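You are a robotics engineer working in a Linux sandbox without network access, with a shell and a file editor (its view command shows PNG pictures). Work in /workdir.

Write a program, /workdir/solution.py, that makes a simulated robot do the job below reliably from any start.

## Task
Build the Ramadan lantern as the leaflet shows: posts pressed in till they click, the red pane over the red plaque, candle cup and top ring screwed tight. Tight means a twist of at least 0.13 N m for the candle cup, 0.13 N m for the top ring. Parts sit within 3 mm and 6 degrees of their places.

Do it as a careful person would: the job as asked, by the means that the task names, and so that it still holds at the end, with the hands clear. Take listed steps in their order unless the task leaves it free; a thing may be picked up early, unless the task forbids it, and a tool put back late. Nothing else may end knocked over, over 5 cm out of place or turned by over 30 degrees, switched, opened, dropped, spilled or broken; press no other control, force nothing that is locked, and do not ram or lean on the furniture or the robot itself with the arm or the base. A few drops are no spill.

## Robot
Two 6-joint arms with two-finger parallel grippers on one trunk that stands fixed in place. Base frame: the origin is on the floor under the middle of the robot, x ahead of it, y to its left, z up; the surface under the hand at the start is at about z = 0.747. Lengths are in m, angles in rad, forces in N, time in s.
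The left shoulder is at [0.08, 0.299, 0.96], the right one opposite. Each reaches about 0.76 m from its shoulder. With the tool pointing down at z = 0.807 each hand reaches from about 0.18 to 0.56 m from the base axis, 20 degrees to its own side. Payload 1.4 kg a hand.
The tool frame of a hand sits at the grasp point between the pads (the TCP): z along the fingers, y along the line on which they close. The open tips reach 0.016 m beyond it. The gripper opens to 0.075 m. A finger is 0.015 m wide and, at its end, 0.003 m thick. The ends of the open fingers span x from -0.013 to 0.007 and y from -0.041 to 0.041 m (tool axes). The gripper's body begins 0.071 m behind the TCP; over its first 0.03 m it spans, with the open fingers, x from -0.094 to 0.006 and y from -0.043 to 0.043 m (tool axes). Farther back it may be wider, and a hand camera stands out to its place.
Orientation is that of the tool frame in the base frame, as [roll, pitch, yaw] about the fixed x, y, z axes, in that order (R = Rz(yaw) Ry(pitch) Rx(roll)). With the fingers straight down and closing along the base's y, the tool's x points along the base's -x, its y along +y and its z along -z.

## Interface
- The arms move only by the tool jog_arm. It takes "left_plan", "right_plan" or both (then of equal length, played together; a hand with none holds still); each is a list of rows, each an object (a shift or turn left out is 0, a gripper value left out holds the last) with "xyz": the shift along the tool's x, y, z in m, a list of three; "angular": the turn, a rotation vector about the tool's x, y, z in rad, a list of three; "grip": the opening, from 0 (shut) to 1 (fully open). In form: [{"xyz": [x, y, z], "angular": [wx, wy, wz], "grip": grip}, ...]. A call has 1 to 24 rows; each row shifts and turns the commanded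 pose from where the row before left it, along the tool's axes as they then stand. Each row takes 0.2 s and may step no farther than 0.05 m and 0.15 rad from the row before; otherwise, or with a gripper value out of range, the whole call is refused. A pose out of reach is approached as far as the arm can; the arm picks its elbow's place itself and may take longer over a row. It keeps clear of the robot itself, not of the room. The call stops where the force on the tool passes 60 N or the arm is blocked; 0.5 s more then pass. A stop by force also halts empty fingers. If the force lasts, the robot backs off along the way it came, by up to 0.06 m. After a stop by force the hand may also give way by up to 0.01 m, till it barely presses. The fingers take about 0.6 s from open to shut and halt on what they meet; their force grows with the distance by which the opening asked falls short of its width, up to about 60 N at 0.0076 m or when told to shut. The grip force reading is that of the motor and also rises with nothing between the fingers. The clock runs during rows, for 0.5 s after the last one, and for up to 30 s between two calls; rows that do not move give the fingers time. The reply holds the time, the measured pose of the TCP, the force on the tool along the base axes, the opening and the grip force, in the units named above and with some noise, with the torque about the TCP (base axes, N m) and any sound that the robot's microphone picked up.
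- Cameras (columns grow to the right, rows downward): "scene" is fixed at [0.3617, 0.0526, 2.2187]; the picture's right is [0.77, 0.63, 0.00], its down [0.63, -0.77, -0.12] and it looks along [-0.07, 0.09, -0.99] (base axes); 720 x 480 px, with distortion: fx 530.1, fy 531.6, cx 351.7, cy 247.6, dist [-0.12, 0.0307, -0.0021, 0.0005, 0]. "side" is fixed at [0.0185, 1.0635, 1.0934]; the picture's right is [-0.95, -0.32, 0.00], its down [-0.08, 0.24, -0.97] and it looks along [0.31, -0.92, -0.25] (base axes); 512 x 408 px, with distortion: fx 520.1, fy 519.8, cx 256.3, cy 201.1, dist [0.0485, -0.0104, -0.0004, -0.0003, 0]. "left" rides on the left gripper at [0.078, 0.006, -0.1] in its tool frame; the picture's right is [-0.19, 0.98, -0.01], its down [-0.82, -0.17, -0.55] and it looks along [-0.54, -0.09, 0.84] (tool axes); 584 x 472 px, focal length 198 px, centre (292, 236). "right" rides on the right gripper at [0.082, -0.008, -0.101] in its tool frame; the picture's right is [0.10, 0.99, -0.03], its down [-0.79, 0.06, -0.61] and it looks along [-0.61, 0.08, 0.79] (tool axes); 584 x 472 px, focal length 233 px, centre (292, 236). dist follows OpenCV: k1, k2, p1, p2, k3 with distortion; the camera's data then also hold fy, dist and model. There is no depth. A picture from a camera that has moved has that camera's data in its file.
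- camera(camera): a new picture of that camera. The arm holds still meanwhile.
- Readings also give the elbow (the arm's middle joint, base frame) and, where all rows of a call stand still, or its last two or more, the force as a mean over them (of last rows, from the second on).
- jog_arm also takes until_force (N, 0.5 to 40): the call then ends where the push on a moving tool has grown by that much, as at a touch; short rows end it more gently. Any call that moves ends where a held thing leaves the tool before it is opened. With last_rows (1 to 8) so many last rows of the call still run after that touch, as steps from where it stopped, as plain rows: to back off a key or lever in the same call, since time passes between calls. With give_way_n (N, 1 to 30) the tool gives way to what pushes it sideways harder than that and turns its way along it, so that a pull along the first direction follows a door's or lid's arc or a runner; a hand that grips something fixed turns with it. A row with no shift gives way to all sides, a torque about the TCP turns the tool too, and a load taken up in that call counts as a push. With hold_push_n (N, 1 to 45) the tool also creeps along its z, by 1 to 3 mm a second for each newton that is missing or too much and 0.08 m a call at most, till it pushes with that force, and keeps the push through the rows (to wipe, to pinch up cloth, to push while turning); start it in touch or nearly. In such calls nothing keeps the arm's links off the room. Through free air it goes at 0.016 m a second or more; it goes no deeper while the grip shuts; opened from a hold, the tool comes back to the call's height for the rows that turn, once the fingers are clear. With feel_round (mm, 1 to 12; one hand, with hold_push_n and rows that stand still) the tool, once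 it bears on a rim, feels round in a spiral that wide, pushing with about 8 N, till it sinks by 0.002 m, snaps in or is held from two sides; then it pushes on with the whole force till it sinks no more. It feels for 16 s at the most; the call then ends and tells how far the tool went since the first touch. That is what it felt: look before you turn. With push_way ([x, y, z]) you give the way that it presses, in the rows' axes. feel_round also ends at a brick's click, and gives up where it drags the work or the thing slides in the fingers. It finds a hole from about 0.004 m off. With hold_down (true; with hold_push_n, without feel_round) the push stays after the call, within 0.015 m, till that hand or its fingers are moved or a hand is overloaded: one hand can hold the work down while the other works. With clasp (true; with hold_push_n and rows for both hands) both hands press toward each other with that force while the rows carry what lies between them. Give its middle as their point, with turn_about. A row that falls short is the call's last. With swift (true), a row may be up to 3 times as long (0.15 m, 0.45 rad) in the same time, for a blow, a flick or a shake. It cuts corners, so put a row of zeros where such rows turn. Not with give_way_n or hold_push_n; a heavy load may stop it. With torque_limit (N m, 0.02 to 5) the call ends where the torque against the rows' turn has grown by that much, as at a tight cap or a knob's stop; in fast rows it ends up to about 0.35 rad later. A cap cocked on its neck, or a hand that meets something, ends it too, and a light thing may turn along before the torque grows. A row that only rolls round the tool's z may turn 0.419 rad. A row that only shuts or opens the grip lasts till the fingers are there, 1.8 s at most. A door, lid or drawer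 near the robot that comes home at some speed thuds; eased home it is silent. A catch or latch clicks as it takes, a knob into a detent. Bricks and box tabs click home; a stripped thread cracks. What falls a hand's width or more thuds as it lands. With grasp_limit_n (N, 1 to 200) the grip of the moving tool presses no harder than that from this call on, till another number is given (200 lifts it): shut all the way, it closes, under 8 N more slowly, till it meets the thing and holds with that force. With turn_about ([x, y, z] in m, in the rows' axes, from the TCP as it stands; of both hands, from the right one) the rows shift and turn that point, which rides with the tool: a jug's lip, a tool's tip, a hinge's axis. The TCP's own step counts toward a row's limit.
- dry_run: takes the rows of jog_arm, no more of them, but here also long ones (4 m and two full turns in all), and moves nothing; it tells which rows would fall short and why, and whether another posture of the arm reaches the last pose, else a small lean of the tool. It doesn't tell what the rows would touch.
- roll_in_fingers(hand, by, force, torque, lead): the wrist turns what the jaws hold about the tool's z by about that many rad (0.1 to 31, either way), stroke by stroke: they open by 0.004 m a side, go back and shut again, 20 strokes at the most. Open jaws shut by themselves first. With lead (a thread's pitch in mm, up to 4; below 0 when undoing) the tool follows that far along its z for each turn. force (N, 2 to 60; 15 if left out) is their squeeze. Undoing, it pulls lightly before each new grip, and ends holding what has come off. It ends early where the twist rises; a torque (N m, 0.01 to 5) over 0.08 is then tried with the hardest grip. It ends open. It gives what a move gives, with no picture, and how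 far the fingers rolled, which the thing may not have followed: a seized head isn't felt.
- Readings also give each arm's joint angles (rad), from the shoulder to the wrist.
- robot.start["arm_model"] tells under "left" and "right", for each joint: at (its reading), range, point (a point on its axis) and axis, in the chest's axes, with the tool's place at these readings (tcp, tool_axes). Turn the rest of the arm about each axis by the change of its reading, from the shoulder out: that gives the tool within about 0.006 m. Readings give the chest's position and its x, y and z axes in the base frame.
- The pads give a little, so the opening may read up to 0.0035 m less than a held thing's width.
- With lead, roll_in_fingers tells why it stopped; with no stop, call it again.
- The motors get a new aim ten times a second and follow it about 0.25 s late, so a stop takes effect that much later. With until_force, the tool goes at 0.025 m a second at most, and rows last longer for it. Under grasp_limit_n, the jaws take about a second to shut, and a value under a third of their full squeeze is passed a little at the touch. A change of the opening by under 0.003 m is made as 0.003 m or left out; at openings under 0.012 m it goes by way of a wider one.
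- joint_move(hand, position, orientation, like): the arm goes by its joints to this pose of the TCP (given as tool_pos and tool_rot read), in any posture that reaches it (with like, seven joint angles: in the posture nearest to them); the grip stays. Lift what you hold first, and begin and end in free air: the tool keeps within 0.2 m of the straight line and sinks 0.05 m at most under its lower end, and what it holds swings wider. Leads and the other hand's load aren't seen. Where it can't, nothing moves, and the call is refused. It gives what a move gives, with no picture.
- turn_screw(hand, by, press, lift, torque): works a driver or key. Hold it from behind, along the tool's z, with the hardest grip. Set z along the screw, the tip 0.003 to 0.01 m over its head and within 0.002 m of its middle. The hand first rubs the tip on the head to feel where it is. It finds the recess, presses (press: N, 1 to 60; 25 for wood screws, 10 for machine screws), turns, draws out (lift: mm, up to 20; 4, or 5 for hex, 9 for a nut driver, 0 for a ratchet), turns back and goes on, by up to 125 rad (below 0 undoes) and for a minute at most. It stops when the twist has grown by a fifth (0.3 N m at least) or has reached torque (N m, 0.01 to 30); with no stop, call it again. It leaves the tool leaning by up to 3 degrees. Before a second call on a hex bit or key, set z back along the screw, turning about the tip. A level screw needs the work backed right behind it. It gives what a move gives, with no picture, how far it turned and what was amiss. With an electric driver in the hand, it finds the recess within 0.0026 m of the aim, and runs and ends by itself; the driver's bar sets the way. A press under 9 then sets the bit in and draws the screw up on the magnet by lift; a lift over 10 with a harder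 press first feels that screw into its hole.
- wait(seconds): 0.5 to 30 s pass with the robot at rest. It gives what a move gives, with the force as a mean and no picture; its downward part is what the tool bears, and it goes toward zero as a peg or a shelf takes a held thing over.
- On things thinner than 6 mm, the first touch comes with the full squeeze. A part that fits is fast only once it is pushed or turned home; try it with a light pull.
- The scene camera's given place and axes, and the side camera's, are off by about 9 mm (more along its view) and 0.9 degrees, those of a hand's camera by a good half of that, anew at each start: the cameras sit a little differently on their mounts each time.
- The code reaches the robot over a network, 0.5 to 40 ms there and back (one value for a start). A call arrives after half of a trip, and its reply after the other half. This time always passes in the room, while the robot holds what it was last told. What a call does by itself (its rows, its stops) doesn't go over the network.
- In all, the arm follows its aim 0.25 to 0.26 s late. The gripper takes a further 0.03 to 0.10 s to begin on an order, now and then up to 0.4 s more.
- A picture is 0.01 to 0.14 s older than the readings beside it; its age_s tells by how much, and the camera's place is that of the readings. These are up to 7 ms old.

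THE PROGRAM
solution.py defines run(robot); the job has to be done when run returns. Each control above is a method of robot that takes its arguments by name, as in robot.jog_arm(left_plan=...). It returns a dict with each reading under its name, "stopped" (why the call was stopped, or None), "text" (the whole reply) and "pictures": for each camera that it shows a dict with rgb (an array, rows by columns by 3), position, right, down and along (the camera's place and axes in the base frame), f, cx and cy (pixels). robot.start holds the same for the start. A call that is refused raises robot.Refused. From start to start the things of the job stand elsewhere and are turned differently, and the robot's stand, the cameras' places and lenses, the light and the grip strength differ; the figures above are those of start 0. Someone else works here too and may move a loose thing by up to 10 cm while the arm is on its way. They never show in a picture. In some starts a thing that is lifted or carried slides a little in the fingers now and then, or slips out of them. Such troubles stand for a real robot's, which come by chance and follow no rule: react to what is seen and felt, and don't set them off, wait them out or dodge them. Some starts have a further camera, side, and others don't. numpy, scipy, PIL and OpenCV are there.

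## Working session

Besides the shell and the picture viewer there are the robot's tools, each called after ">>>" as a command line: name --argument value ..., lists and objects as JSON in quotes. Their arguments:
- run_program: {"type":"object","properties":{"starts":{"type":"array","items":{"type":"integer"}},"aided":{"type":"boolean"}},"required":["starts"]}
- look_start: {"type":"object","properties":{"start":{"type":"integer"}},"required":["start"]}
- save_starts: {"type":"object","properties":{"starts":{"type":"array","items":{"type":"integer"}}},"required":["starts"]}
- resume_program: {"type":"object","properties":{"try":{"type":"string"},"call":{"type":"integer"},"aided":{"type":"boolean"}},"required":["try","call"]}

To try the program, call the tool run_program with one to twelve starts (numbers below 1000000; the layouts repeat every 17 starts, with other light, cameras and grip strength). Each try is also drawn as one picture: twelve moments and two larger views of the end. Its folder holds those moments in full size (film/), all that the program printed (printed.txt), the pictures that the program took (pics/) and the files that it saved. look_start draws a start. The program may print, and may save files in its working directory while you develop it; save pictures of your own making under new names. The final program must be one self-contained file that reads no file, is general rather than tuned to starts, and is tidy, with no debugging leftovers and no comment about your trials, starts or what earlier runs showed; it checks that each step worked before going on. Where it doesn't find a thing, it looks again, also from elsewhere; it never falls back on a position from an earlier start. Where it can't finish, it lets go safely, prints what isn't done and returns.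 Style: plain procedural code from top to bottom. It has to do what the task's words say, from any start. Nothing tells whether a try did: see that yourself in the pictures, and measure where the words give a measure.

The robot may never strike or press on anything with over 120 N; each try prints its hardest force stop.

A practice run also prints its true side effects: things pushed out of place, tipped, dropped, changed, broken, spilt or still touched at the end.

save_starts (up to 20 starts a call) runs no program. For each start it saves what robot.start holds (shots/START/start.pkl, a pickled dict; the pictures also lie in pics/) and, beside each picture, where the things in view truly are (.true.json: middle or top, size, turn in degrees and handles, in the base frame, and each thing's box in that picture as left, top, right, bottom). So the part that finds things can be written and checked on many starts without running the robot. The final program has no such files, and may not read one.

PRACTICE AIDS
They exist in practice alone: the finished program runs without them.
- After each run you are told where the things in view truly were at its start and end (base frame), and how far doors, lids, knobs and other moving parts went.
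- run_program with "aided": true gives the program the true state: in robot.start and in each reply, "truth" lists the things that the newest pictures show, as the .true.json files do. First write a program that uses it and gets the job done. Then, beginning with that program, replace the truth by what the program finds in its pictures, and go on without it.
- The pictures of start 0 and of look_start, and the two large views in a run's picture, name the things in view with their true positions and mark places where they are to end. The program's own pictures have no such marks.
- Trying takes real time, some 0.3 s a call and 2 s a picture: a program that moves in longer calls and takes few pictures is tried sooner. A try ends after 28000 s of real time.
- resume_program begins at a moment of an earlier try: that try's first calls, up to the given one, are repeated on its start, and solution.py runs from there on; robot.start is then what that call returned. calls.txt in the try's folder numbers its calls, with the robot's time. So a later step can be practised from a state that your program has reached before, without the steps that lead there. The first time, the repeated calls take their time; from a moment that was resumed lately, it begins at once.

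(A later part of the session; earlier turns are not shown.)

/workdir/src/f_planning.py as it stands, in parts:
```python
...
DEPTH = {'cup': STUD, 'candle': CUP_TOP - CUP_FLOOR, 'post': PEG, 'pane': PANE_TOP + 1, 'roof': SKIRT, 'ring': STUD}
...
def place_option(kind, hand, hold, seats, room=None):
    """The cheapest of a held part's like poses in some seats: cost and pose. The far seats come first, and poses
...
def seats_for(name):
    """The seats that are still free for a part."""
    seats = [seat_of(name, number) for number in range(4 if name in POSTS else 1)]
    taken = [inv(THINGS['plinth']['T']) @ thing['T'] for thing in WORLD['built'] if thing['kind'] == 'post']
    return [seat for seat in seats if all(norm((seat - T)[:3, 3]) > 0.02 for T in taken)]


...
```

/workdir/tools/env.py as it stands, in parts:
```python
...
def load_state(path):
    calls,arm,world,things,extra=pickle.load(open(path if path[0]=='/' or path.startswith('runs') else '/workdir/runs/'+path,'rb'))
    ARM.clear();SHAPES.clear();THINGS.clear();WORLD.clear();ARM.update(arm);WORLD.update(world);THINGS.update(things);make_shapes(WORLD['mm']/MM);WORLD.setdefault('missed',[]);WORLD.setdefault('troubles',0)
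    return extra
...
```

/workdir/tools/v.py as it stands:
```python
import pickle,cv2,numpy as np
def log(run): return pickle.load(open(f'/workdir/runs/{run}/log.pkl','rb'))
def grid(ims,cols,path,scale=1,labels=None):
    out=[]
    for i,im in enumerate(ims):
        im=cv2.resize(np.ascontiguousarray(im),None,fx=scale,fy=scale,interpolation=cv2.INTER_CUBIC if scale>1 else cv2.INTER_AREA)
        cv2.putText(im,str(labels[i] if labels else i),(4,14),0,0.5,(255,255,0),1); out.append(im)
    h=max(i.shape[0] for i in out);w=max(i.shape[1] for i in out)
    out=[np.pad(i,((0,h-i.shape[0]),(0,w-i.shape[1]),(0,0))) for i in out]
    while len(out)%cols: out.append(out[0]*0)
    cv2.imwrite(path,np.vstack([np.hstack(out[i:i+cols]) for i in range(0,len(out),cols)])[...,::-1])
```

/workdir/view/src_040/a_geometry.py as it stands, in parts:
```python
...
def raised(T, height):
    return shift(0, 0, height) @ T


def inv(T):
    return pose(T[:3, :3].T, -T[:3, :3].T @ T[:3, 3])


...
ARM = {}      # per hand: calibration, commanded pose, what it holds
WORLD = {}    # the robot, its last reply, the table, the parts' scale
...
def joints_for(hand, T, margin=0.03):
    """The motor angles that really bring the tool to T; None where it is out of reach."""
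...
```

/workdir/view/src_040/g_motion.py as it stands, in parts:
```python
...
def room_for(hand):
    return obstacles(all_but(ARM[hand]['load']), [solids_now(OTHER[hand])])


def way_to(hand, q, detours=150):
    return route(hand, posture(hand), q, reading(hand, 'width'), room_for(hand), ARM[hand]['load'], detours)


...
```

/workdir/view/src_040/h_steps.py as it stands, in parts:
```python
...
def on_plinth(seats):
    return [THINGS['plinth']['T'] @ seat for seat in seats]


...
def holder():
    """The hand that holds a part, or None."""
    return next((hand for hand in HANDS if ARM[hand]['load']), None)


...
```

```bash
cd /workdir && cat tools/w10.py; cat tools/w2.py; cat tools/env.py; cat dev/z11.py
```

```text
exec(open('/workdir/tools/env.py').read())
from itertools import combinations
def top_of(F):
    F=np.unique(F,axis=0); S=F[np.abs(F[:,2])<0.5]; U=F[F[:,2]>0.5][0]
    C=np.array([np.linalg.solve(np.array([a[:3],b[:3],U[:3]]),[-a[3],-b[3],-U[3]]) for a,b in combinations(S,2) if abs(a[:3]@b[:3])<0.5])
    return C[np.argsort([bearing(c-C.mean(0)) for c in C])]
def solid_of(C):
    h=C[:,2].mean()-WORLD['table']
    ends=np.array([p for a,b in zip(C,np.roll(C,-1,0)) for p in (a+0.14*h*unit(b-a), b-0.14*h*unit(b-a))])
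    return np.vstack([ends, ends+0.8*h*(C.mean(0)-ends)-h*UP])
ims=[]
for pat in sys.argv[1:]:
  for f in sorted(glob.glob('runs/'+pat+'*closerring.pkl'))[:3]:
    views=load_keep(f); t=THINGS['ring']; out=[]; B=[]
    if len(WORLD['furniture'])<7: continue
    for n in (4,5,6):
        corners=solid_of(top_of(WORLD['furniture'][n])); WORLD['furniture'][n]=faces_of(corners); p=middle(t)
        marks=np.vstack([rim(corners[:8]-p,0.006)]+[rim(corners[8:]-p,0.012)]*(n==6)); near=marks[norm(marks[:,:2])<0.11]
        if norm(marks[:,:2]).min()>0.05: continue
        SHAPES['edge%d'%n]={'faces':faces_of(corners-p)[None]+[0,0,0,0.002],'skin':np.zeros((1,3)),'edges':near}
        b={'name':'edge','kind':'edge%d'%n,'T':shift(*p)}; WORLD['furniture'][n]=faces_of(corners-UP)
        s=fit_from([shift(*a)@b['T'] for a in PART_ASIDE[:19 if n==6 else 7]],[b],views,(4,4,4 if n==6 else 1,0.3,0.3,1.5),(5,4,3,2))
        corners=apply(b['T'],corners-p); WORLD['furniture'][n]=faces_of(corners); B.append(corners)
        out.append((n,round(s,2),((b['T'][:3,3]-p)*1000).round(),round(1000*distance(skin(t),WORLD['furniture'][n:n+1]).min())))
    print(f[5:-15],*out,flush=True)
    pickle.dump((0,ARM,WORLD,THINGS,None),open('view/ring_'+f[5:-15].replace('/keep','')+'.pkl','wb'))
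    for v in views:
        im=v['rgb'].copy()
        for c in B:
            P=np.vstack([rim(c[:8],0.005),rim(c[8:],0.01)])[:,:3]; P=P[((P-v['T'][:3,3])@v['T'][:3,2]>0.02)&~hidden(P,v['T'][:3,3],WORLD['furniture'][4:])]
            for p in project(v,P): cv2.circle(im,tuple(np.clip(p,-999,999).round().astype(int)),1,(255,0,0),-1)
        a=np.clip(project(v,middle(t)).astype(int)-125,0,[334,222]); ims.append(im[a[1]:a[1]+250,a[0]:a[0]+250][::-1,::-1])
grid(ims,6,'view/a.png')
exec(open('/workdir/tools/env.py').read())
load_state(sys.argv[1])
hand=holder(); thing=ARM[hand]['load']
print(hand,thing['name'],thing['hold'].round(3), WORLD.keys())
seats=on_plinth(seats_for(thing['name']))
cost,T=place_option(thing['kind'],hand,thing['hold'],seats,room_for(hand))
print('cost',cost)
goal=joints_for(hand, raised(T @ inv(thing['hold']), DEPTH[thing['kind']] * WORLD['mm'] + 0.02))
start=posture(hand); room=room_for(hand); w=reading(hand,'width')
def parts(q):
    T, shape = true_pose(hand, q, ARM[hand]), gripper(hand, w)
    faces = placed(shape['faces'], T)
    carried = {'kind': thing['kind'], 'T': T @ thing['hold']}
    return np.array([gap_to(room, apply(T, shape['fingers']), faces[[0, 2]]), gap_to(room, apply(T, shape['body']), np.delete(faces, [0, 2], 0)), distance(links(hand, q)[4:], room['faces']).min() - LINK_RADIUS, distance(apply(forward(hand, q), np.vstack(shape['solids'])), TRUNK).min(), gap_to(room, skin(carried), solids_of([carried]))])*1000
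print('start',start,parts(start)); print('goal',goal,parts(goal), FOREARM_BEND)
print('other',posture(OTHER[hand]))
for q in escapes(hand,start)[1:]: print(' es',q,parts(q))
for q in escapes(hand,goal)[1:]:
    print(' eg',q,parts(q))
    for u in np.linspace(goal,q,8): print('     ',round(effort(u,goal),3),parts(u))
print('----')
for q in escapes(hand,start):
    L=links(hand,q)
    D=np.array([distance(L,f[None]) for f in room['faces']])
    i,j=np.unravel_index(D[:,3:].argmin(),D[:,3:].shape); print(q,i,j+3,L[j+3],len(WORLD['furniture']),len(room['faces']))
print([(t['name'],len(SHAPES[t['kind']]['faces'])) for t in all_but(thing)])
for tk in TUCKED:
    top=start+(tk-start)*[0,1,1,1,1,0]
    print([parts(u).min().round() for u in np.linspace(start,top,12)], parts(top))
print(THINGS['leaflet']['T'], FOOT)
import os
os.environ['OPENBLAS_NUM_THREADS']='1'
import sys,glob,pickle,time
sys.path.insert(0,'/workdir/tools')
from v import grid
for f in sorted(glob.glob('/workdir/src/*.py')): exec(compile(open(f).read(),f,'exec'))
cv2.setNumThreads(1)
np.set_printoptions(precision=2,suppress=True,linewidth=200)
VERB=[1]
def note(*a,level=1):
    if level<=VERB[0]: print(*[round(float(x),3) if isinstance(x,(float,np.floating)) else x for x in a])
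def short(n): return n.replace('lantern ', '').replace(' glass pane', '').replace('corner ', '').replace('candle cup', 'cup').replace('top ', '')
def load_survey(s):
    arm,views=pickle.load(open(sorted(glob.glob(f'/workdir/runs/*_start{s}/survey.pkl'))[0],'rb'))
    ARM.clear();SHAPES.clear();THINGS.clear();WORLD.clear();ARM.update(arm);WORLD['errors']=np.zeros(48)
    for h in HANDS: ARM[h].update(arm_from(np.zeros(24),h))
    WORLD.update(furniture=TRUNK,missed=[],troubles=0,table=0.75)
    for v in views: v['other']=(PARKED[OTHER[v['hand']]],0.075);v['slack']=0.2
    place_views(views);make_shapes(1.0)
    th={}
    for v in views:
        for t in v.pop('truth') or []:
            L=th.setdefault(short(t['name']),[])
            if all(norm(np.array(t['centre'])-u['centre'])>0.01 for u in L): L.append(t)
    return views,th
def load_cal(s):
    views,th=load_survey(s);arm,WORLD['errors'],P=pickle.load(open(f'/workdir/view/cal/{s}.pkl','rb'));[ARM[h].update(arm_from(x,h)) for h,x in zip(HANDS,WORLD['errors'].reshape(2,-1))];place_views(views)
    return views,th,P
def draw(v,things,zoom=4,pad=14,size=360):
    M=[]
    for t in things:
        o=outline(t['kind'],apply(inv(t['T']),v['T'][:3,3]));M.append(apply(t['T'],o[:,:3]))
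    M=np.vstack(M);ok=~hidden(M,v['T'][:3,3],np.vstack([solids_of(things),in_the_way(v,all_but(*things))]))
    uv=project(v,M);a=np.clip(uv.min(0)-pad,0,[570,460]).astype(int);b=np.clip(uv.max(0)+pad,a+8,[584,472]).astype(int)
    zoom=size/max(b-a)
    im=cv2.resize((255*(v['rgb'][a[1]:b[1],a[0]:b[0]]/255.)**0.8).astype(np.uint8),None,fx=zoom,fy=zoom,interpolation=cv2.INTER_CUBIC)
    for p in (uv[ok]-a+0.5)*zoom-0.5:
        if np.abs(p).max()<5000: cv2.circle(im,tuple(np.round(p*16).astype(int)),12,(0,255,255),-1,cv2.LINE_AA,4)
    return im[::-1,::-1]
def load_stage(s,tag='p'):
    views,th,P=load_cal(s);a,w,t=pickle.load(open(f'/workdir/view/cal/{tag}{s}.pkl','rb'))[:3];ARM.update(a);WORLD.update(w);THINGS.update(t);place_views(views);make_shapes(w['mm']/MM)
    return views,th,P
def load_state(path):
    calls,arm,world,things,extra=pickle.load(open(path if path[0]=='/' or path.startswith('runs') else '/workdir/runs/'+path,'rb'))
    ARM.clear();SHAPES.clear();THINGS.clear();WORLD.clear();ARM.update(arm);WORLD.update(world);THINGS.update(things);make_shapes(WORLD['mm']/MM);WORLD.setdefault('missed',[]);WORLD.setdefault('troubles',0)
    return extra
def load_keep(path,first=0):
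    views=load_state(path);d=os.path.dirname(path if path[0]=='/' or path.startswith('runs') else '/workdir/runs/'+path)
    F=sorted((f for f in glob.glob(d+'/pics/*.png') if '/000_' not in f),key=lambda f:int(os.path.basename(f).split('_')[0]))
    for v in views: v.setdefault('slack',1.0 if 'closer' in path else 0.2);v['rgb']=cv2.imread(F[v['pic']])[...,::-1].copy()
    return views


def run(robot):
    path = {1463: '037_start77/state_roof.pkl', 848: '037_start79/state_trouble545.pkl'}
    restore(robot, path[min(path, key=lambda t: abs(t - robot.start['time']))]); WORLD['done'] = list(WORLD['done'])
    print(build()); persist(leave)
```

```bash
cd /workdir && cat src/g_motion.py; cat src/d_views.py
```

```text
# ---------------------------------------------------------------- moving and looking
# A step that doesn't work raises RuntimeError, with what was seen or felt.

GIVE = 1 / np.array([400, 400, 400, 20, 20, 15])   # how far a motor falls behind its aim, rad per N m
STILL = {'xyz': [0, 0, 0]}


def require(condition, trouble):
    if not condition:
        raise RuntimeError(trouble)


def reading(hand, name):
    return WORLD['reply'][f'{hand}_{name}']


def read_pose(hand):
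    return pose(Rotation.from_euler('xyz', reading(hand, 'tool_rot')).as_matrix(), reading(hand, 'tool_pos'))


def lens_pose(picture):
    u, _, vt = np.linalg.svd(np.column_stack([picture['right'], picture['down'], picture['along']]))
    return pose(u @ vt, picture['position'])


def posture(hand):
    return inverse(hand, read_pose(hand))


def tool(hand):
    return true_pose(hand, posture(hand), ARM[hand])


def jog(hand, rows, **options):
    """Plays some rows, and keeps track of the load: where it is, whether it has clicked home or has been lost."""
    arm = ARM[hand]
    for first in range(0, len(rows), 24):
        reply = WORLD['reply'] = WORLD['robot'].jog_arm(**{hand + '_plan': rows[first:first + 24]}, **options)
        trouble = reply['stopped'] or 'out of reach' in reply['text'] and 'out of reach'
        for side, load in [(side, ARM[side]['load']) for side in HANDS if ARM[side]['load']]:
            load['T'] = tool(side) @ load['hold'] if side == hand else load['T']
            load['fast'] |= load['kind'] == 'post' and 'snap' in str(reply.get('heard'))
            if reading(side, 'width') < load['width'] / 2:
                ARM[side]['load'], trouble = None, f"the {load['name']} has slipped out"
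                load['T'] = raised(load['T'], WORLD['table'] - skin(load)[:, 2].min())
        if trouble:
            arm.update(aim=posture(hand), goal=tool(hand), lag=np.zeros(6))
            raise RuntimeError(trouble)


def drive(hand, aims, still=0):
    """Leads the motors' aims through some postures."""
    poses = [forward(hand, ARM[hand]['aim'])]
    for a, b in zip([ARM[hand]['aim'], *aims], aims):
        coarse = np.array([forward(hand, q) for q in np.linspace(a, b, 7)])
        steps = np.linalg.inv(coarse[:-1]) @ coarse[1:]
        count = int(6 * max(norm(steps[:, :3, 3]).max() / 0.042, norm(rotvec(steps[:, :3, :3])).max() / 0.13)) + 1
        poses += [forward(hand, q) for q in np.linspace(a, b, count + 1)[1:]]
    steps = [inv(A) @ B for A, B in zip(poses, poses[1:])]
    rows = [{'xyz': D[:3, 3].tolist(), 'angular': rotvec(D[:3, :3]).tolist()} for D in steps]
    ARM[hand]['aim'] = aims[-1]
    jog(hand, rows + [STILL] * still)


def set_jaws(hand, opening, force=200):
    jog(hand, [{'grip': min(float(opening) / OPEN, 1.0)}], grasp_limit_n=force)


def pushing(hand, q, force):
    """How far the aims have to lie beyond a posture for the pads to push down with a force."""
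    places, axes, R = skeleton(q)
    levers = places[5] - R @ (WRIST - PAD * UP) - places
    return (GIVE + ARM[hand]['flex']) * np.cross(levers, axes)[:, 2] * force


def aims_for(hand, poses, force=0.0):
    postures = [joints_for(hand, T, 0.0) for T in poses]
    require(all(q is not None for q in postures), f"the {hand} hand can't reach that far")
    ARM[hand]['goal'] = poses[-1]
    return [q + ARM[hand]['lag'] + pushing(hand, q, force) for q in postures]


def glide(hand, T, step=0.012, force=0.0, still=0):
    """Moves the tool in a straight line."""
    drive(hand, aims_for(hand, line(ARM[hand]['goal'], T, step), force), still)


def twist(hand, point, angle, force=0.0):
    """Turns the tool clockwise about the upright through a point."""
    turns = np.linspace(0, -angle, int(abs(angle) / 0.125) + 2)[1:]
    drive(hand, aims_for(hand, [about(point, rz(turn)) @ ARM[hand]['goal'] for turn in turns], force))


def off_goal(hand):
    """How far the foot of the load, or the middle of the pads, is from where it should be."""
    tip = ARM[hand]['load']['hold'][:3, 3] if ARM[hand]['load'] else PAD * UP
    return apply(tool(hand), tip) - apply(ARM[hand]['goal'], tip)


def home_in(hand, T, tolerance=0.4 * MM):
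    """Moves the tool in a straight line, then shifts the aims till it really is there."""
    arm = ARM[hand]
    glide(hand, T, 0.008)
    for _ in range(6):
        note('     home', off_goal(hand) * 1000, reading(hand, 'force'), level=2 if norm(reading(hand, 'force')) > 8 or _ == 5 else 3)  # DEV
        if norm(off_goal(hand) * [1, 1, 0.5]) < tolerance:
            break
        require(norm(off_goal(hand)) < 0.003 or norm(reading(hand, 'force')) < 14, f'the {hand} hand has met something')
        arm['lag'] = arm['lag'] + 0.6 * (joints_for(hand, T, 0.0) - posture(hand))
        arm['lag'] /= max(1, np.abs(arm['lag']).max() / 0.15)
        glide(hand, T)


def solids_now(hand):
    return arm_solids(hand, posture(hand), reading(hand, 'width'))


def room_for(hand):
    return obstacles(all_but(ARM[hand]['load']), [solids_now(OTHER[hand])])


def way_to(hand, q, detours=150):
    return route(hand, posture(hand), q, reading(hand, 'width'), room_for(hand), ARM[hand]['load'], detours)


def travel(hand, q, still=1):
    """Takes an arm to a posture, round whatever is in the way."""
    arm = ARM[hand]
    require(q is not None, f"the {hand} hand can't reach that far")
    if effort(posture(hand), q) > 0.015:
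        way = way_to(hand, q)
        require(way, f'no free way for the {hand} arm')
        arm.update(goal=true_pose(hand, q, arm), lag=np.zeros(6), amend=np.eye(4))
        drive(hand, [b for a, b in zip([posture(hand), *way], way) if norm(b - a) > 1e-6], still)


def park(hand):
    """Takes an arm aside; the other one first, if that is in its way."""
    for side in [hand] if way_to(hand, PARKED[hand]) else [OTHER[hand], hand]:
        travel(side, PARKED[side], 0)


def look(hand):
    arm, picture = ARM[hand], WORLD['robot'].camera(camera=hand)['pictures'][hand]
    view = {'hand': hand, 'q': inverse(hand, lens_pose(picture) @ inv(arm['bracket'])), 'rgb': picture['rgb'],
            'f': arm['f'], 'slack': 0.2, 'width': reading(hand, 'width'),
            'other': (posture(OTHER[hand]), reading(OTHER[hand], 'width'))}
    place_views([view])
    return {**view, 'T': arm['amend'] @ view['T']}


def survey_postures(hand, first):
    """Postures of all sorts, high over the table, that look at the whole bench."""
    postures = []
    for i, heading in enumerate(np.linspace(*{'left': (1.35, -0.85), 'right': (-0.6, 1.0)}[hand], 22), first):
        far, high, tilt, lean, roll = (0.5 + i * np.array([0.618, 0.414, 0.732, 0.449, 0.16])) % 1
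        R = pointing(heading, 0.65 * tilt) @ rx(0.9 * lean - 0.45) @ rz(1.6 * np.sin(2 * np.pi * roll))
        reached = (joints_for(hand, pose(R, FOOT[hand] + rz(heading) @ [reach, 0, 0.09 * high - 0.005]), 0.06)
                   for reach in np.arange(0.26 + 0.08 * far + 0.05 * tilt, 0.2, -0.02))
        postures += [q for q in reached if q is not None][:1]
    return postures


def wake(robot):
    WORLD.update(robot=robot, reply=robot.start, errors=np.zeros(2 * len(ARM_SPREAD)), table=0.75,
                 furniture=TRUNK, built=[], missed=[], troubles=0)
    make_shapes(1.0)
    for hand in HANDS:
        picture = robot.start['pictures'][hand]
        ARM[hand] = {'bracket': inv(read_pose(hand)) @ lens_pose(picture), 'f': picture['f'], 'load': None,
                     'aim': posture(hand), 'goal': read_pose(hand), 'lag': np.zeros(6), 'amend': np.eye(4)}
        ARM[hand].update(arm_from(np.zeros(len(ARM_SPREAD)), hand))


def find_all(views, points):
    """Finds the leaflet, the plinth, the furniture and the parts."""
    THINGS.clear()
    learn_greys(views)
    require(find_leaflet(views, points), 'the leaflet is not to be seen')
    level_on(THINGS['leaflet'], views)
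    WORLD['panes'] = read_leaflet(views)
    require(find_plinth(views), 'the plinth is not to be seen')
    level_on(THINGS['plinth'], views)
    WORLD['built'] = [THINGS['plinth']]
    require(turn_to_plaque(views), 'the red plaque is not to be seen')
    blocks = find_blocks(views, BOARD * WORLD['mm'], np.multiply((250, 280), WORLD['mm']), 0.003, 2)
    blocks += find_blocks(views, 0.085, (0.22, 0.286), 0.016, 1)
    trunk = pose(rz(bearing(foot('left') - foot('right')) - QUARTER), foot('left')) @ shift(*-FOOT['left'])
    WORLD['furniture'] = np.array([*placed(TRUNK, trunk), *map(faces_of, blocks)])
    find_parts(PARTS, views, bench())
    find_parts([name for name in PARTS if name not in THINGS or THINGS[name]['gone']], views, bench())


def survey(views):
    """Looks all over the bench, adding to some views; calibrates the arms from them, and finds what is there."""
    for hand in HANDS:
        drive(hand, [PARKED[hand]])
    for hand, first in product(HANDS, [len(views)]):
        for q in survey_postures(hand, first):
            drive(hand, [q], 2)
            views.append(look(hand))
        drive(hand, [PARKED[hand]])
    keep('survey', views)  # DEV
    find_all(views, calibrate(views))
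    checkpoint('survey')  # DEV


# ---------------------------------------------------------------- views

def project(view, points):
    Y = (np.asarray(points) - view['T'][:3, 3]) @ view['T'][:3, :3]
    return Y[..., :2] / np.maximum(Y[..., 2:], 1e-4) * view['f'] + CENTRE


def rays(view, pixels):
    return unit(np.c_[(pixels - CENTRE) / view['f'], np.ones(len(pixels))] @ view['T'][:3, :3].T)


def sample(picture, pixels, way=cv2.INTER_CUBIC):
    return cv2.remap(picture, np.clip(pixels, -9, 999).astype(np.float32), None, way)


def place_views(views):
    for view in views:
        arm = ARM[view['hand']]
        view['T'] = true_pose(view['hand'], view['q'], arm) @ arm['mount']
        view['hands'] = arm_solids(OTHER[view['hand']], *view['other'])


def beside_gripper(view, margin):
    """A mask of the pixels that the camera's own hand leaves free."""
    mask = np.ones(SIZE[::-1], np.uint8)
    lens = {'T': ARM[view['hand']]['mount'], 'f': view['f']}
    for corners in gripper(view['hand'], view['width'])['solids'][:7]:
        hull = cv2.convexHull(project(lens, np.maximum(corners, [-1, -1, -0.13])).round().astype(np.int32))
        cv2.fillConvexPoly(mask, hull, 0)
        cv2.polylines(mask, [hull], True, 0, 2 * margin)
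    return mask


def in_frame(pixels, margin):
    return np.all((pixels > margin) & (pixels < SIZE - 1 - margin), axis=-1)


def in_the_way(view, others):
    """The solids that may hide something in a view: both hands, the furniture and the other things."""
    hand = placed(gripper(view['hand'], view['width'])['faces'], view['T'] @ inv(ARM[view['hand']]['mount']))
    return np.vstack([np.vstack([hand[:7], view['hands']]) - [0, 0, 0, 1.5 * MM],
                      WORLD['furniture'] + [0, 0, 0, 4 * MM], solids_of(others)])


def share_seen(view, points, others):
    seen = in_frame(project(view, points), 6)
    return (seen & ~hidden(points, view['T'][:3, 3], in_the_way(view, others))).mean() if seen.any() else 0.0


def skin(thing):
    return apply(thing['T'], SHAPES[thing['kind']]['skin'])


def middle(thing):
    own = SHAPES[thing['kind']]['skin']
    return apply(thing['T'], (own.min(0) + own.max(0)) / 2)


def all_but(*things):
    return [thing for thing in THINGS.values() if not any(thing is other for other in things)]


def best_views(thing, views, count):
    points, others = skin(thing)[::4], all_but(thing)
    worth = np.array([share_seen(view, points, others) / norm(view['T'][:3, 3] - middle(thing)) for view in views])
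    return [views[i] for i in np.argsort(-worth)[:count] if worth[i] > 0.25 * worth.max()]


# ---------------------------------------------------------------- fitting shapes to edges

UNITS = np.repeat([MM, np.pi / 180], 3)


def edges_near(view, things, reach, blockers):
    """Looks across each visible mark for an edge: the marks' places, their offsets in pixels, the edges'
    strength, and how the offsets change with the marks' places and with a shift of the picture.
    Very near marks are measured in coarser pixels."""
    eye, marks = view['T'][:3, 3], []
    for thing in things:
        own = outline(thing['kind'], apply(inv(thing['T']), eye))
        marks.append(np.c_[apply(thing['T'], own[:, :3]), own[:, 3:] @ thing['T'][:3, :3].T])
    marks = np.vstack(marks)
    marks = marks[in_frame(project(view, marks[:, :3]), reach + 3) & ~hidden(marks[:, :3], eye, solids_of(things))]
    marks = marks[~hidden(marks[:, :3], eye, blockers)]
    if len(marks) < 4:
        return None
    points, pixels = marks[:, :3], project(view, marks[:, :3])
    along = unit(project(view, points + 1e-4 * marks[:, 3:]) - pixels)
    across, steps = along[:, ::-1] * [-1, 1], np.arange(-reach - 1, reach + 1.01, 0.5)
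    depth = ((points - eye) @ view['T'][:3, 2])[:, None]
    zoom = np.maximum(1, 0.11 / depth)
    cuts = pixels[:, None] + steps[:, None] * (zoom * across)[:, None]
    light = np.array([sample(view['rgb'], cuts + k * (zoom * along)[:, None]) + 4.0 for k in (-1, 0, 1)]) ** 2.2
    rows = 7.3 * light / light.mean((0, 2), keepdims=True) ** 0.773
    profile = rows.mean(0)
    slope = norm(profile[:, 2:] - profile[:, :-2])
    clean = slope[:, 1:-1] - norm(rows[2] - rows[0])[:, 2:-2] / 2
    peak = (slope[:, 1:-1] >= slope[:, :-2]) & (slope[:, 1:-1] > slope[:, 2:])
    i, k = np.arange(len(points)), (peak * np.clip(clean, 0, 25) * np.exp(-0.7 * (steps[2:-2] / reach) ** 2)).argmax(1)
    a, b, c = slope[i, k], slope[i, k + 1], slope[i, k + 2]
    offset = steps[k + 2] + 0.25 * np.clip((a - c) / np.minimum(a - 2 * b + c, -1e-6), -1, 1)
    by_place = np.c_[across * view['f'], -(across * (pixels - CENTRE)).sum(1)] @ view['T'][:3, :3].T
    return points, offset, peak[i, k] * np.clip((clean[i, k] - 2.5) / 8, 0, 1), by_place / depth / zoom, across / zoom


def fit(things, views, spread, reaches=(3, 2, 1.5), frame=None, growth=1e-6):
    """Moves some things together till their edges meet those in the views. The spread tells how far they may
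    shift (mm) and turn (degrees) along the frame's axes. Returns the share of their edges that was met, and
    how much larger than their shapes they seem."""
    frame = pose(p=middle(things[0])) if frame is None else frame
    spread = np.r_[spread * UNITS, growth, [v['slack'] for v in views for _ in 'xy']]
    views, blockers = [dict(view) for view in views], [in_the_way(view, all_but(*things)) for view in views]
    moved, size = np.zeros(len(spread)), len(spread)
    for reach in reaches:
        J, offsets, weights = [np.zeros((0, size))], [], []
        for n, view in enumerate(views):
            seen = edges_near(view, things, reach, blockers[n])
            if seen:
                points, offset, strength, by_place, across = seen
                arm, by_place = apply(inv(frame), points), by_place @ frame[:3, :3]
                J.append(np.zeros((len(points), size)))
                J[-1][:, :7] = np.c_[by_place, np.cross(arm, by_place), (arm * by_place).sum(1)]
                J[-1][:, 7 + 2 * n:9 + 2 * n] = across
                offsets.extend(offset)
                weights.extend(strength)
        J, offsets, weights, step = np.vstack(J), np.array(offsets), np.array(weights), np.zeros(size)
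        for scale in reach * np.array([1, 0.6, 0.4, 0.3, 0.3]):
            trust = weights / (1 + ((offsets - J @ step) / (1.5 * scale)) ** 2) ** 2 / 0.6 ** 2
            step = np.linalg.solve((J.T * trust) @ J + np.diag(spread ** -2.0),
                                   J.T @ (trust * offsets) - moved / spread ** 2)
        moved += step * (np.arange(size) != 6)
        for view, (x, y) in zip(views, step[7:].reshape(-1, 2)):
            view['T'] = view['T'] @ pose(rotmat([y / view['f'], -x / view['f'], 0]))
        for thing in things:
            thing['T'] = frame @ nudge(step) @ inv(frame) @ thing['T']
        frame = frame @ shift(*step[:3])
    return (weights * (np.abs(offsets - J @ step) < 0.7)).sum() / (len(weights) + 10), step[6]


def move_to(things, T):
    """Moves some things together, so that the first gets a pose."""
    motion = T @ inv(things[0]['T'])
    for thing in things:
        thing['T'] = motion @ thing['T']
        thing['T'][:3, :3] = rotmat(rotvec(thing['T'][:3, :3]))


def fit_from(starts, things, views, spread, reaches=(6, 4, 3, 2, 1.5), frame=None, enough=2.0, bonus=lambda: 0, hops=0):
    """Fits some things from several poses of the first in turn, then from random hops off the best, till the best
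    fit, with its bonus, is good enough, and keeps that."""
    best, rng = (-np.inf, None), np.random.default_rng(WORLD['troubles'])
    for tries in range(len(starts) + hops):
        move_to(things, starts[tries] if tries < len(starts) else best[1])
        if tries >= len(starts):
            pivot = pose(p=middle(things[0])) if frame is None else frame
            move_to(things, pivot @ nudge(rng.normal(0, spread) * UNITS * rng.uniform(0.3, 1.2)) @ inv(pivot) @ best[1])
        score = fit(things, views, spread, reaches, frame)[0] + bonus()
        best = max(best, (score, things[0]['T']), key=lambda pair: pair[0])
        if best[0] > enough - 0.012 * min(tries, 10):
            break
    move_to(things, best[1])
    WORLD['fits'] = tries  # DEV
    return best[0]
```

```bash
cd /workdir && cat src/b_shapes.py; cat tools/t3.py; cat tools/w6.py
```

```text
# ---------------------------------------------------------------- shapes
# Parts are given in mm, upright, from the middle of their foot. A solid is the convex hull of some corners.

FACES = 14
PLINTH_TOP, SOCKET, STUD = 20.0, 42.0, 10.0
PEG, POST_TOP, POST_HALF = 12.0, 121.0, 8.0
PANE_HALF, PANE_TOP = 37.25, 108.0
CUP_FLOOR, CUP_TOP, CANDLE_TOP = 16.0, 32.0, 58.0
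SKIRT, EAVE, RIDGE, DOME_TOP = 8.0, 11.5, 47.0, 77.5
LOOP_MIDDLE, LOOP, WIRE = 29.5, 14.0, 2.8
BOARD = 12.0
PAGE_HALF, PAGE_HEIGHT, PAGE_LEAN = 210.0, 300.0, np.radians(30)

# Round pieces as (bottom, top, bottom radius, top radius); square ones likewise with half their width.
ROUND = {'plinth': [(PLINTH_TOP, PLINTH_TOP + STUD, 3, 3)],
         'cup': [(0, 14, 9, 9), (14, CUP_TOP, 16, 16)],
         'candle': [(0, CANDLE_TOP, 11, 11)],
         'roof': [(RIDGE, 52, 15.7, 15.7), (52, 54.5, 15.7, 21.2), (54.5, 67, 21.2, 21.2), (67, DOME_TOP, 21.2, 11.2),
                  (DOME_TOP, DOME_TOP + STUD, 3, 3)],
         'ring': [(0, 11, 10.8, 10.8), (11, 15.5, 10.8, 6)]}
SQUARE = {'plinth': [(0, 2, 66, 66), (2, 8, 66, 60), (8, PLINTH_TOP, 60, 60)],
          'post': [(0, PEG, 4.5, 4.5), (PEG, POST_TOP, POST_HALF, POST_HALF)],
          'roof': [(0, SKIRT, 53, 53), (SKIRT, EAVE, 60, 60), (EAVE, RIDGE, 60, 17)]}
SYMMETRY = {'plinth': 4, 'cup': 0, 'candle': 0, 'post': 4, 'pane': 2, 'roof': 4, 'ring': 2}
SHAPES = {}


def rectangle(x0, x1, y0, y1, z):
    return np.array([(x0, y0, z), (x1, y0, z), (x1, y1, z), (x0, y1, z)], float)


def square(half, z):
    return rectangle(-half, half, -half, half, z)


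def block(x0, x1, y0, y1, z0, z1):
    return np.vstack([rectangle(x0, x1, y0, y1, z0), rectangle(x0, x1, y0, y1, z1)])


def circle(radius, z, count=12):
    a = np.arange(count) * 2 * np.pi / count
    return np.c_[radius * np.cos(a), radius * np.sin(a), np.full(count, z)]


def faces_of(corners):
    planes = np.unique(ConvexHull(corners).equations.round(6) + 0.0, axis=0)
    return planes[np.arange(FACES) % len(planes)]


def skin_of(solids, spacing):
    """Points all over some solids."""
    points = [np.vstack(solids)]
    for corners in solids:
        a, b = np.triu_indices(len(corners), 1)
        between = np.linspace(corners[a], corners[b], int(np.ptp(corners, axis=0).max() / spacing) + 3).reshape(-1, 3)
        points.append(between[distance(between, faces_of(corners)[None]) > -0.5 * MM])
    points = np.vstack(points)
    return points[np.unique((points / spacing).round(), axis=0, return_index=True)[1]]


def edge(a, b, spacing):
    """Marks along a straight edge: each is a point and the edge's direction."""
    a, b = np.asarray(a, float), np.asarray(b, float)
    count = max(2, round(norm(b - a) / spacing))
    return np.c_[np.linspace(a, b, count + 2)[1:-1], np.tile(unit(b - a), (count, 1))]


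def rim(corners, spacing):
    return np.vstack([edge(a, b, spacing) for a, b in zip(corners, np.roll(corners, -1, 0))])


def ribs(lower, upper, spacing):
    return np.vstack([edge(a, b, spacing) for a, b in zip(lower, upper)])


def hoop(radius, z, count=20):
    points = circle(radius, z, count)
    return np.c_[points, unit(np.cross(UP, points))]


def roof_stars():
    """Marks on the dark stars of the roof's four slopes."""
    star = circle(1, 0, 16) * np.tile([[1], [0.575]], (8, 1))
    marks = np.vstack([rim(radius * star + [x, y, 0], 9)[::3]
                       for x, y, radius in ((0, 31.7, 8.5), (-28.2, 12.4, 5.3), (28.2, 12.4, 5.3))])
    marks = marks.reshape(-1, 2, 3) @ rx(np.arctan2(RIDGE - EAVE, 43)).T + [[0, -60, EAVE], [0, 0, 0]]
    return np.vstack([(marks @ rz(k * QUARTER).T).reshape(-1, 6) for k in range(4)])


def make_shapes(scale):
    """Fills SHAPES with each kind's solids, skin and fixed edges, in metres."""
    solids = {kind: [np.vstack([circle(a, z0), circle(b, z1)]) for z0, z1, a, b in ROUND.get(kind, [])]
              + [np.vstack([square(a, z0), square(b, z1)]) for z0, z1, a, b in SQUARE.get(kind, [])]
              for kind in SYMMETRY}
    pane = block(-PANE_HALF, PANE_HALF, -1.5, 1.5, 0, PANE_TOP)
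    page = rectangle(-PAGE_HALF, PAGE_HALF, 0, PAGE_HEIGHT, 0) @ rx(QUARTER - PAGE_LEAN).T
    ruled = np.array([[(x, 7, 0), (x, 269, 0)] for x in (-120.3, -40.1, 40.1, 120.3)]
                     + [[(-200, y, 0), (200, y, 0)] for y in (138, 269)]) @ rx(QUARTER - PAGE_LEAN).T
    solids['pane'] = [pane]
    solids['leaflet'] = [np.vstack([page, page[:2] + [0, 195, 0]])]
    solids['ring'] += [block(LOOP - WIRE, LOOP + WIRE - 1, 1 - WIRE, WIRE - 1, -6, 6) @ ry(k * np.pi / 4).T
                       + LOOP_MIDDLE * UP for k in range(8)]
    edges = {'plinth': [rim(square(60, PLINTH_TOP), 7), rim(square(60, 8), 20), rim(square(66, 2), 14)]
             + [rim(square(4.9, PLINTH_TOP) + corner, 3) for corner in square(SOCKET, 0)],
             'cup': [hoop(16, CUP_TOP, 28), hoop(12.5, CUP_TOP), hoop(16, 14), hoop(9, 0)],
             'candle': [hoop(11, CANDLE_TOP), hoop(11, 0)],
             'post': [ribs(rectangle(-x, x, -y, y, PEG), rectangle(-x, x, -y, y, POST_TOP - 6), spacing)
                      for x, y, spacing in ((POST_HALF, POST_HALF, 6), (POST_HALF, 2, 14), (2, POST_HALF, 14))]
             + [rim(square(POST_HALF, PEG), 4), rim(square(4, POST_TOP), 4), rim(square(3.5, 0), 3),
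                ribs(square(4.5, 1), square(4.5, PEG), 3)] + [rim(square(7, POST_TOP), 2)[k::7] for k in (0, 6)],
             'pane': [ribs(pane[:4], pane[4:], 6), rim(pane[:4], 7), rim(pane[4:], 5)],
             'roof': [rim(square(60, SKIRT), 8), rim(square(60, EAVE), 8), rim(square(53, 0), 10), roof_stars(),
                      ribs(square(60, EAVE), square(17, RIDGE), 6), hoop(11.2, DOME_TOP, 12)],
             'ring': [hoop(10.8, 0), hoop(10.8, 11)],
             'leaflet': [rim(page, 12)] + [edge(a, b, 25) for a, b in ruled]}
    for kind in solids:
        size = MM if kind == 'leaflet' else scale * MM
        scaled = [corners * size for corners in solids[kind]]
        SHAPES[kind] = {'faces': np.array([faces_of(corners) for corners in scaled]),
                        'skin': skin_of(scaled, 0.002 + np.ptp(np.vstack(scaled), axis=0).max() / 12),
                        'edges': np.vstack(edges[kind]) * np.repeat([size, 1], 3)}
    WORLD['mm'] = scale * MM


def outline(kind, eye):
    """A part's edges and the flanks of its round pieces, as seen from a point in the part's own frame."""
    mm, marks = WORLD['mm'], [np.zeros((0, 6))]
    eye = eye / mm
    for z0, z1, a, b in ROUND.get(kind, []):
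        facing = (a + (b - a) * (eye[2] - z0) / (z1 - z0)) / (norm(eye[:2]) + 1e-9)
        if abs(facing) < 1:
            for side in (-1, 1):
                out = rz(bearing(eye) + side * np.arccos(facing))[:, 0]
                marks.append(edge(a * out + z0 * UP, b * out + z1 * UP, 3))
    if kind == 'ring':
        core = hoop(LOOP, 0, 24).reshape(-1, 2, 3) @ rx(QUARTER).T
        points, along = core[:, 0] + LOOP_MIDDLE * UP, core[:, 1]
        marks += [np.c_[points + side * unit(np.cross(along, eye - points)), along] for side in (-WIRE, WIRE)]
    return np.vstack([SHAPES[kind]['edges'], np.vstack(marks) * np.repeat([mm, 1], 3)])


def gripper(hand, width):
    """The shape of a hand in its tool frame: two solids for each finger, then rail, motor and camera."""
    key = (hand, round(width / (2 * MM)))
    if key not in SHAPES:
        solids, half = [], key[1]
        for side in (-1, 1):
            cuts = [rectangle(back, 6.5, side * half, side * (half + thick), z)
                    for z, back, thick in ((15.5, -4, 2.5), (-25, -46, 13), (-59, -92, 28))]
            solids += [np.vstack(cuts[:2]), np.vstack(cuts[1:])]
        camera = apply(ARM[hand]['bracket'], block(-14, 14, -14, 14, -32, -2) * MM) / MM
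        solids += [block(-94, 7, -48, 48, -86, -59), block(-92, -60, -17, 17, -115, -86),
                   np.vstack([circle(30, -86), circle(30, -200)]) + [-44, 0, 0], camera,
                   np.vstack([camera[:4], block(-20, -15, -5, 5, -122, -112)[::2]])]
        solids = [corners * MM for corners in solids]
        fingers, body = skin_of(solids[0:3:2], 0.007), skin_of(solids[1:2] + solids[3:], 0.016)
        SHAPES[key] = {'solids': solids, 'faces': np.array([faces_of(corners) for corners in solids]),
                       'fingers': fingers, 'body': body, 'skin': np.vstack([fingers, body])}
    return SHAPES[key]


def placed(faces, T):
    return faces @ inv(T)


def distance(points, faces):
    """About how far each point lies outside the nearest of some solids."""
    heights = faces[..., :3].reshape(-1, 3) @ np.transpose(points) + faces[..., 3].reshape(-1, 1)
    return heights.reshape(len(faces), FACES, len(points)).max(1).min(0, initial=1.0)


def hidden(points, eye, faces, graze=0.4 * MM):
    """Which points lie behind one of some solids."""
    at_eye = (faces[..., :3] @ eye + faces[..., 3] + graze)[..., None]
    at_point = faces[..., :3] @ points.T + faces[..., 3:] + graze
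    crossing = at_eye / (at_eye - at_point + 1e-12)
    enters = np.where(at_eye > 0, np.where(at_point > 0, 2, crossing), 0).max(1)
    leaves = np.where((at_eye <= 0) & (at_point > 0), crossing, 1).min(1)
    return (enters < leaves).any(0)


def solids_of(things):
    return np.vstack([np.zeros((0, FACES, 4))] + [placed(SHAPES[t['kind']]['faces'], t['T']) for t in things])
exec(open('/workdir/tools/env.py').read())
VERB[0]=int(os.environ.get('V',0))
def d(o): return f"{o['hand'][0]}{np.degrees(np.arctan2(-o['at'][2,0],-o['at'][2,2])):.0f}"+(f"@{apply(o['at'],PAD*UP)[2]/WORLD['mm']:.0f}" if abs(apply(o['at'],PAD*UP)[2]/WORLD['mm']-GRIPS[thing['kind']][0][0])>4 else '')+(f"s{np.degrees(norm(rotvec((o['at']@o['hold'])[:3,:3]))):.0f}" if norm(rotvec((o['at']@o['hold'])[:3,:3]))>0.01 else '')
for s in map(int,sys.argv[1:]):
    views,th,P=load_stage(s,'d');mm=WORLD['mm'];WORLD['panes']=read_leaflet(views);pl=THINGS['plinth'];WORLD['built']=[pl]
    out=[];t=time.time()
    for n in ['cup','candle','post 1','post 2','post 3','post 4',*WORLD['panes'],'roof','ring']:
        if n=='candle':
            out.append('cupstroke %.1f'%max(stroke_option(h,pl['T'][:3,3]+0.043*UP,obstacles(all_but(THINGS['cup'])))[0] for h in HANDS))
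            t0=time.time();T=building_spot();out.append(f"[{time.time()-t0:.0f}s move {norm((T-pl['T'])[:3,3])*1000:.0f} r {[round(1000*norm((T[:3,3]-foot(h))[:2])) for h in HANDS]}]");pl['T']=T;THINGS['cup']['T']=T@seat_of('cup')
        thing=THINGS[n];seats=[pl['T']@x for x in seats_for(n)];po=pick_options(thing);room=obstacles(all_but(thing))
        c,o=transfer(thing['kind'],po,seats,room)
        if not o or c>0.7: out.append(f"{n[:2]} "+(f"{c:.1f}{d(o)}"+(f" gap{1000*clearance(o['hand'],joints_for(o['hand'],thing['T']@o['at']),o['opening'],room):.1f} y{(thing['T']@o['at'])[2,1]:.2f}" if c>3 else '') if o else f'NONE({len(po)})'))
        for k in range(3):
            if not o or place_option(thing['kind'],o['hand'],o['hold'],seats,room)[0]<HAND_OVER: break
            thing.update(hold=o['hold'],width=o['width']);t0=time.time()
            if n=='ring':
                c,thing['T']=resting_option(thing,o['hand'],seats)
                if c<np.inf: thing['T']=thing['T']@thing['hold'];c2,o=transfer('ring',pick_options(thing),seats,room)
                out.append(f"lay {c:.1f} {d(o)} up{thing['T'][2,2] if c<np.inf else 0:.1f} ({time.time()-t0:.0f}s)");break
            m=hand_over_option(thing,o['hand'],seats,True);o=m and m[0]
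            out.append(f"->{d(o) if o else 'FAIL'}({time.time()-t0:.0f}s)")
        thing['T']=seat=seats[0];WORLD['built'].append(thing)
    out.append('stroke %.1f'%max(stroke_option(h,seat[:3,3]+0.03*UP,obstacles(all_but(thing)))[0] for h in HANDS))
    print(s,round(time.time()-t),' '.join(out),flush=True)
exec(open('/workdir/tools/env.py').read())
for d in sys.argv[1:]:
  for f in sorted(glob.glob(d+'/keep_*closerring.pkl'))[:3]:
    load_state(f); t=THINGS['ring']
    if t.get('gone') or len(WORLD['built'])<12: continue
    WORLD['missed']=[]; seats=on_plinth(seats_for('ring')); t0=time.time(); O=pick_options(t)
    cost,o=transfer('ring',O,seats,obstacles(all_but(t)))
    ends=[x['cost'] for x in O if x['width']>0.04]; nuts=[x['cost'] for x in O if x['width']<0.04]
    s=int(d.split('start')[1])
    print(s%17,f[5:-15],round(cost,2),o and (o['hand'],round(o['width'],3),round(o['cost'],2),(t['T']@o['at'])[:3,2]),'ends',np.round(ends[:1],2),'nut',np.round(nuts[:1],2),round(time.time()-t0),flush=True)
```

```bash
cd /workdir && cat > tools/w11.py <<'EOF'
exec(open('/workdir/tools/env.py').read())
for f in sys.argv[1:]:
    load_state(f)
    hand=holder(); thing=ARM[hand]['load']
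    seats=on_plinth(seats_for(thing['name']))
    cost,T=place_option(thing['kind'],hand,thing['hold'],seats,room_for(hand))
    if T is None: print(f,'no place'); continue
    goal=joints_for(hand, raised(T @ inv(thing['hold']), DEPTH[thing['kind']] * WORLD['mm'] + 0.02))
    t=time.time(); w=way_to(hand,goal)
    print(f,hand,thing['name'],round(cost,2),w is not None, round(time.time()-t,1))
EOF
python3 tools/w11.py runs/040_start102/state_trouble420.pkl runs/040_start106/state_trouble890.pkl runs/040_start106/state_trouble534.pkl; ls view/ring_*; ls runs | tr '\n' ' '
```

```text
runs/040_start102/state_trouble420.pkl left post 3 0.18 True 0.0
runs/040_start106/state_trouble890.pkl left post 2 0.2 True 1.4
runs/040_start106/state_trouble534.pkl no place
view/ring_035_start42_0838.pkl
view/ring_036_start51_0881.pkl
view/ring_036_start59_0873.pkl
view/ring_037_start65_0836.pkl
view/ring_037_start68_0803.pkl
view/ring_040_start110_0933.pkl
view/ring_040_start110_0957.pkl
view/ring_040_start110_0977.pkl
003_start0 004_start0 004_start10 004_start17 005_start0 006_start0 007_start0 008_start0 009_start0 010_start0 011_start0 012_start0 013_start0 014_start0 014_start1 014_start2 014_start3 014_start4 014_start5 014_start6 014_start7 014_start8 015_start10 015_start11 015_start12 015_start13 015_start14 015_start15 015_start16 015_start9 017_start17 018_start17 019_start17 020_start17 021_start17 022_start17 023_start17 024_start17 025_start17 026_start17 027_start17 028_start18 028_start19 028_start22 028_start34 029_start19 029_start34 030_start21 030_start25 031_start35 031_start37 031_start40 031_start41 032_start21 033_start21 034_start21 035_start39 035_start42 035_start43 035_start46 035_start49 035_start54 036_start51 036_start52 036_start53 036_start55 036_start56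 036_start57 036_start58 036_start59 036_start60 036_start61 036_start62 036_start71 037_start63 037_start64 037_start65 037_start66 037_start67 037_start68 037_start69 037_start70 037_start72 037_start77 037_start79 037_start88 038_start79 039_start77 040_start100 040_start101 040_start102 040_start103 040_start104 040_start105 040_start106 040_start107 040_start108 040_start109 040_start110 040_start111 
```

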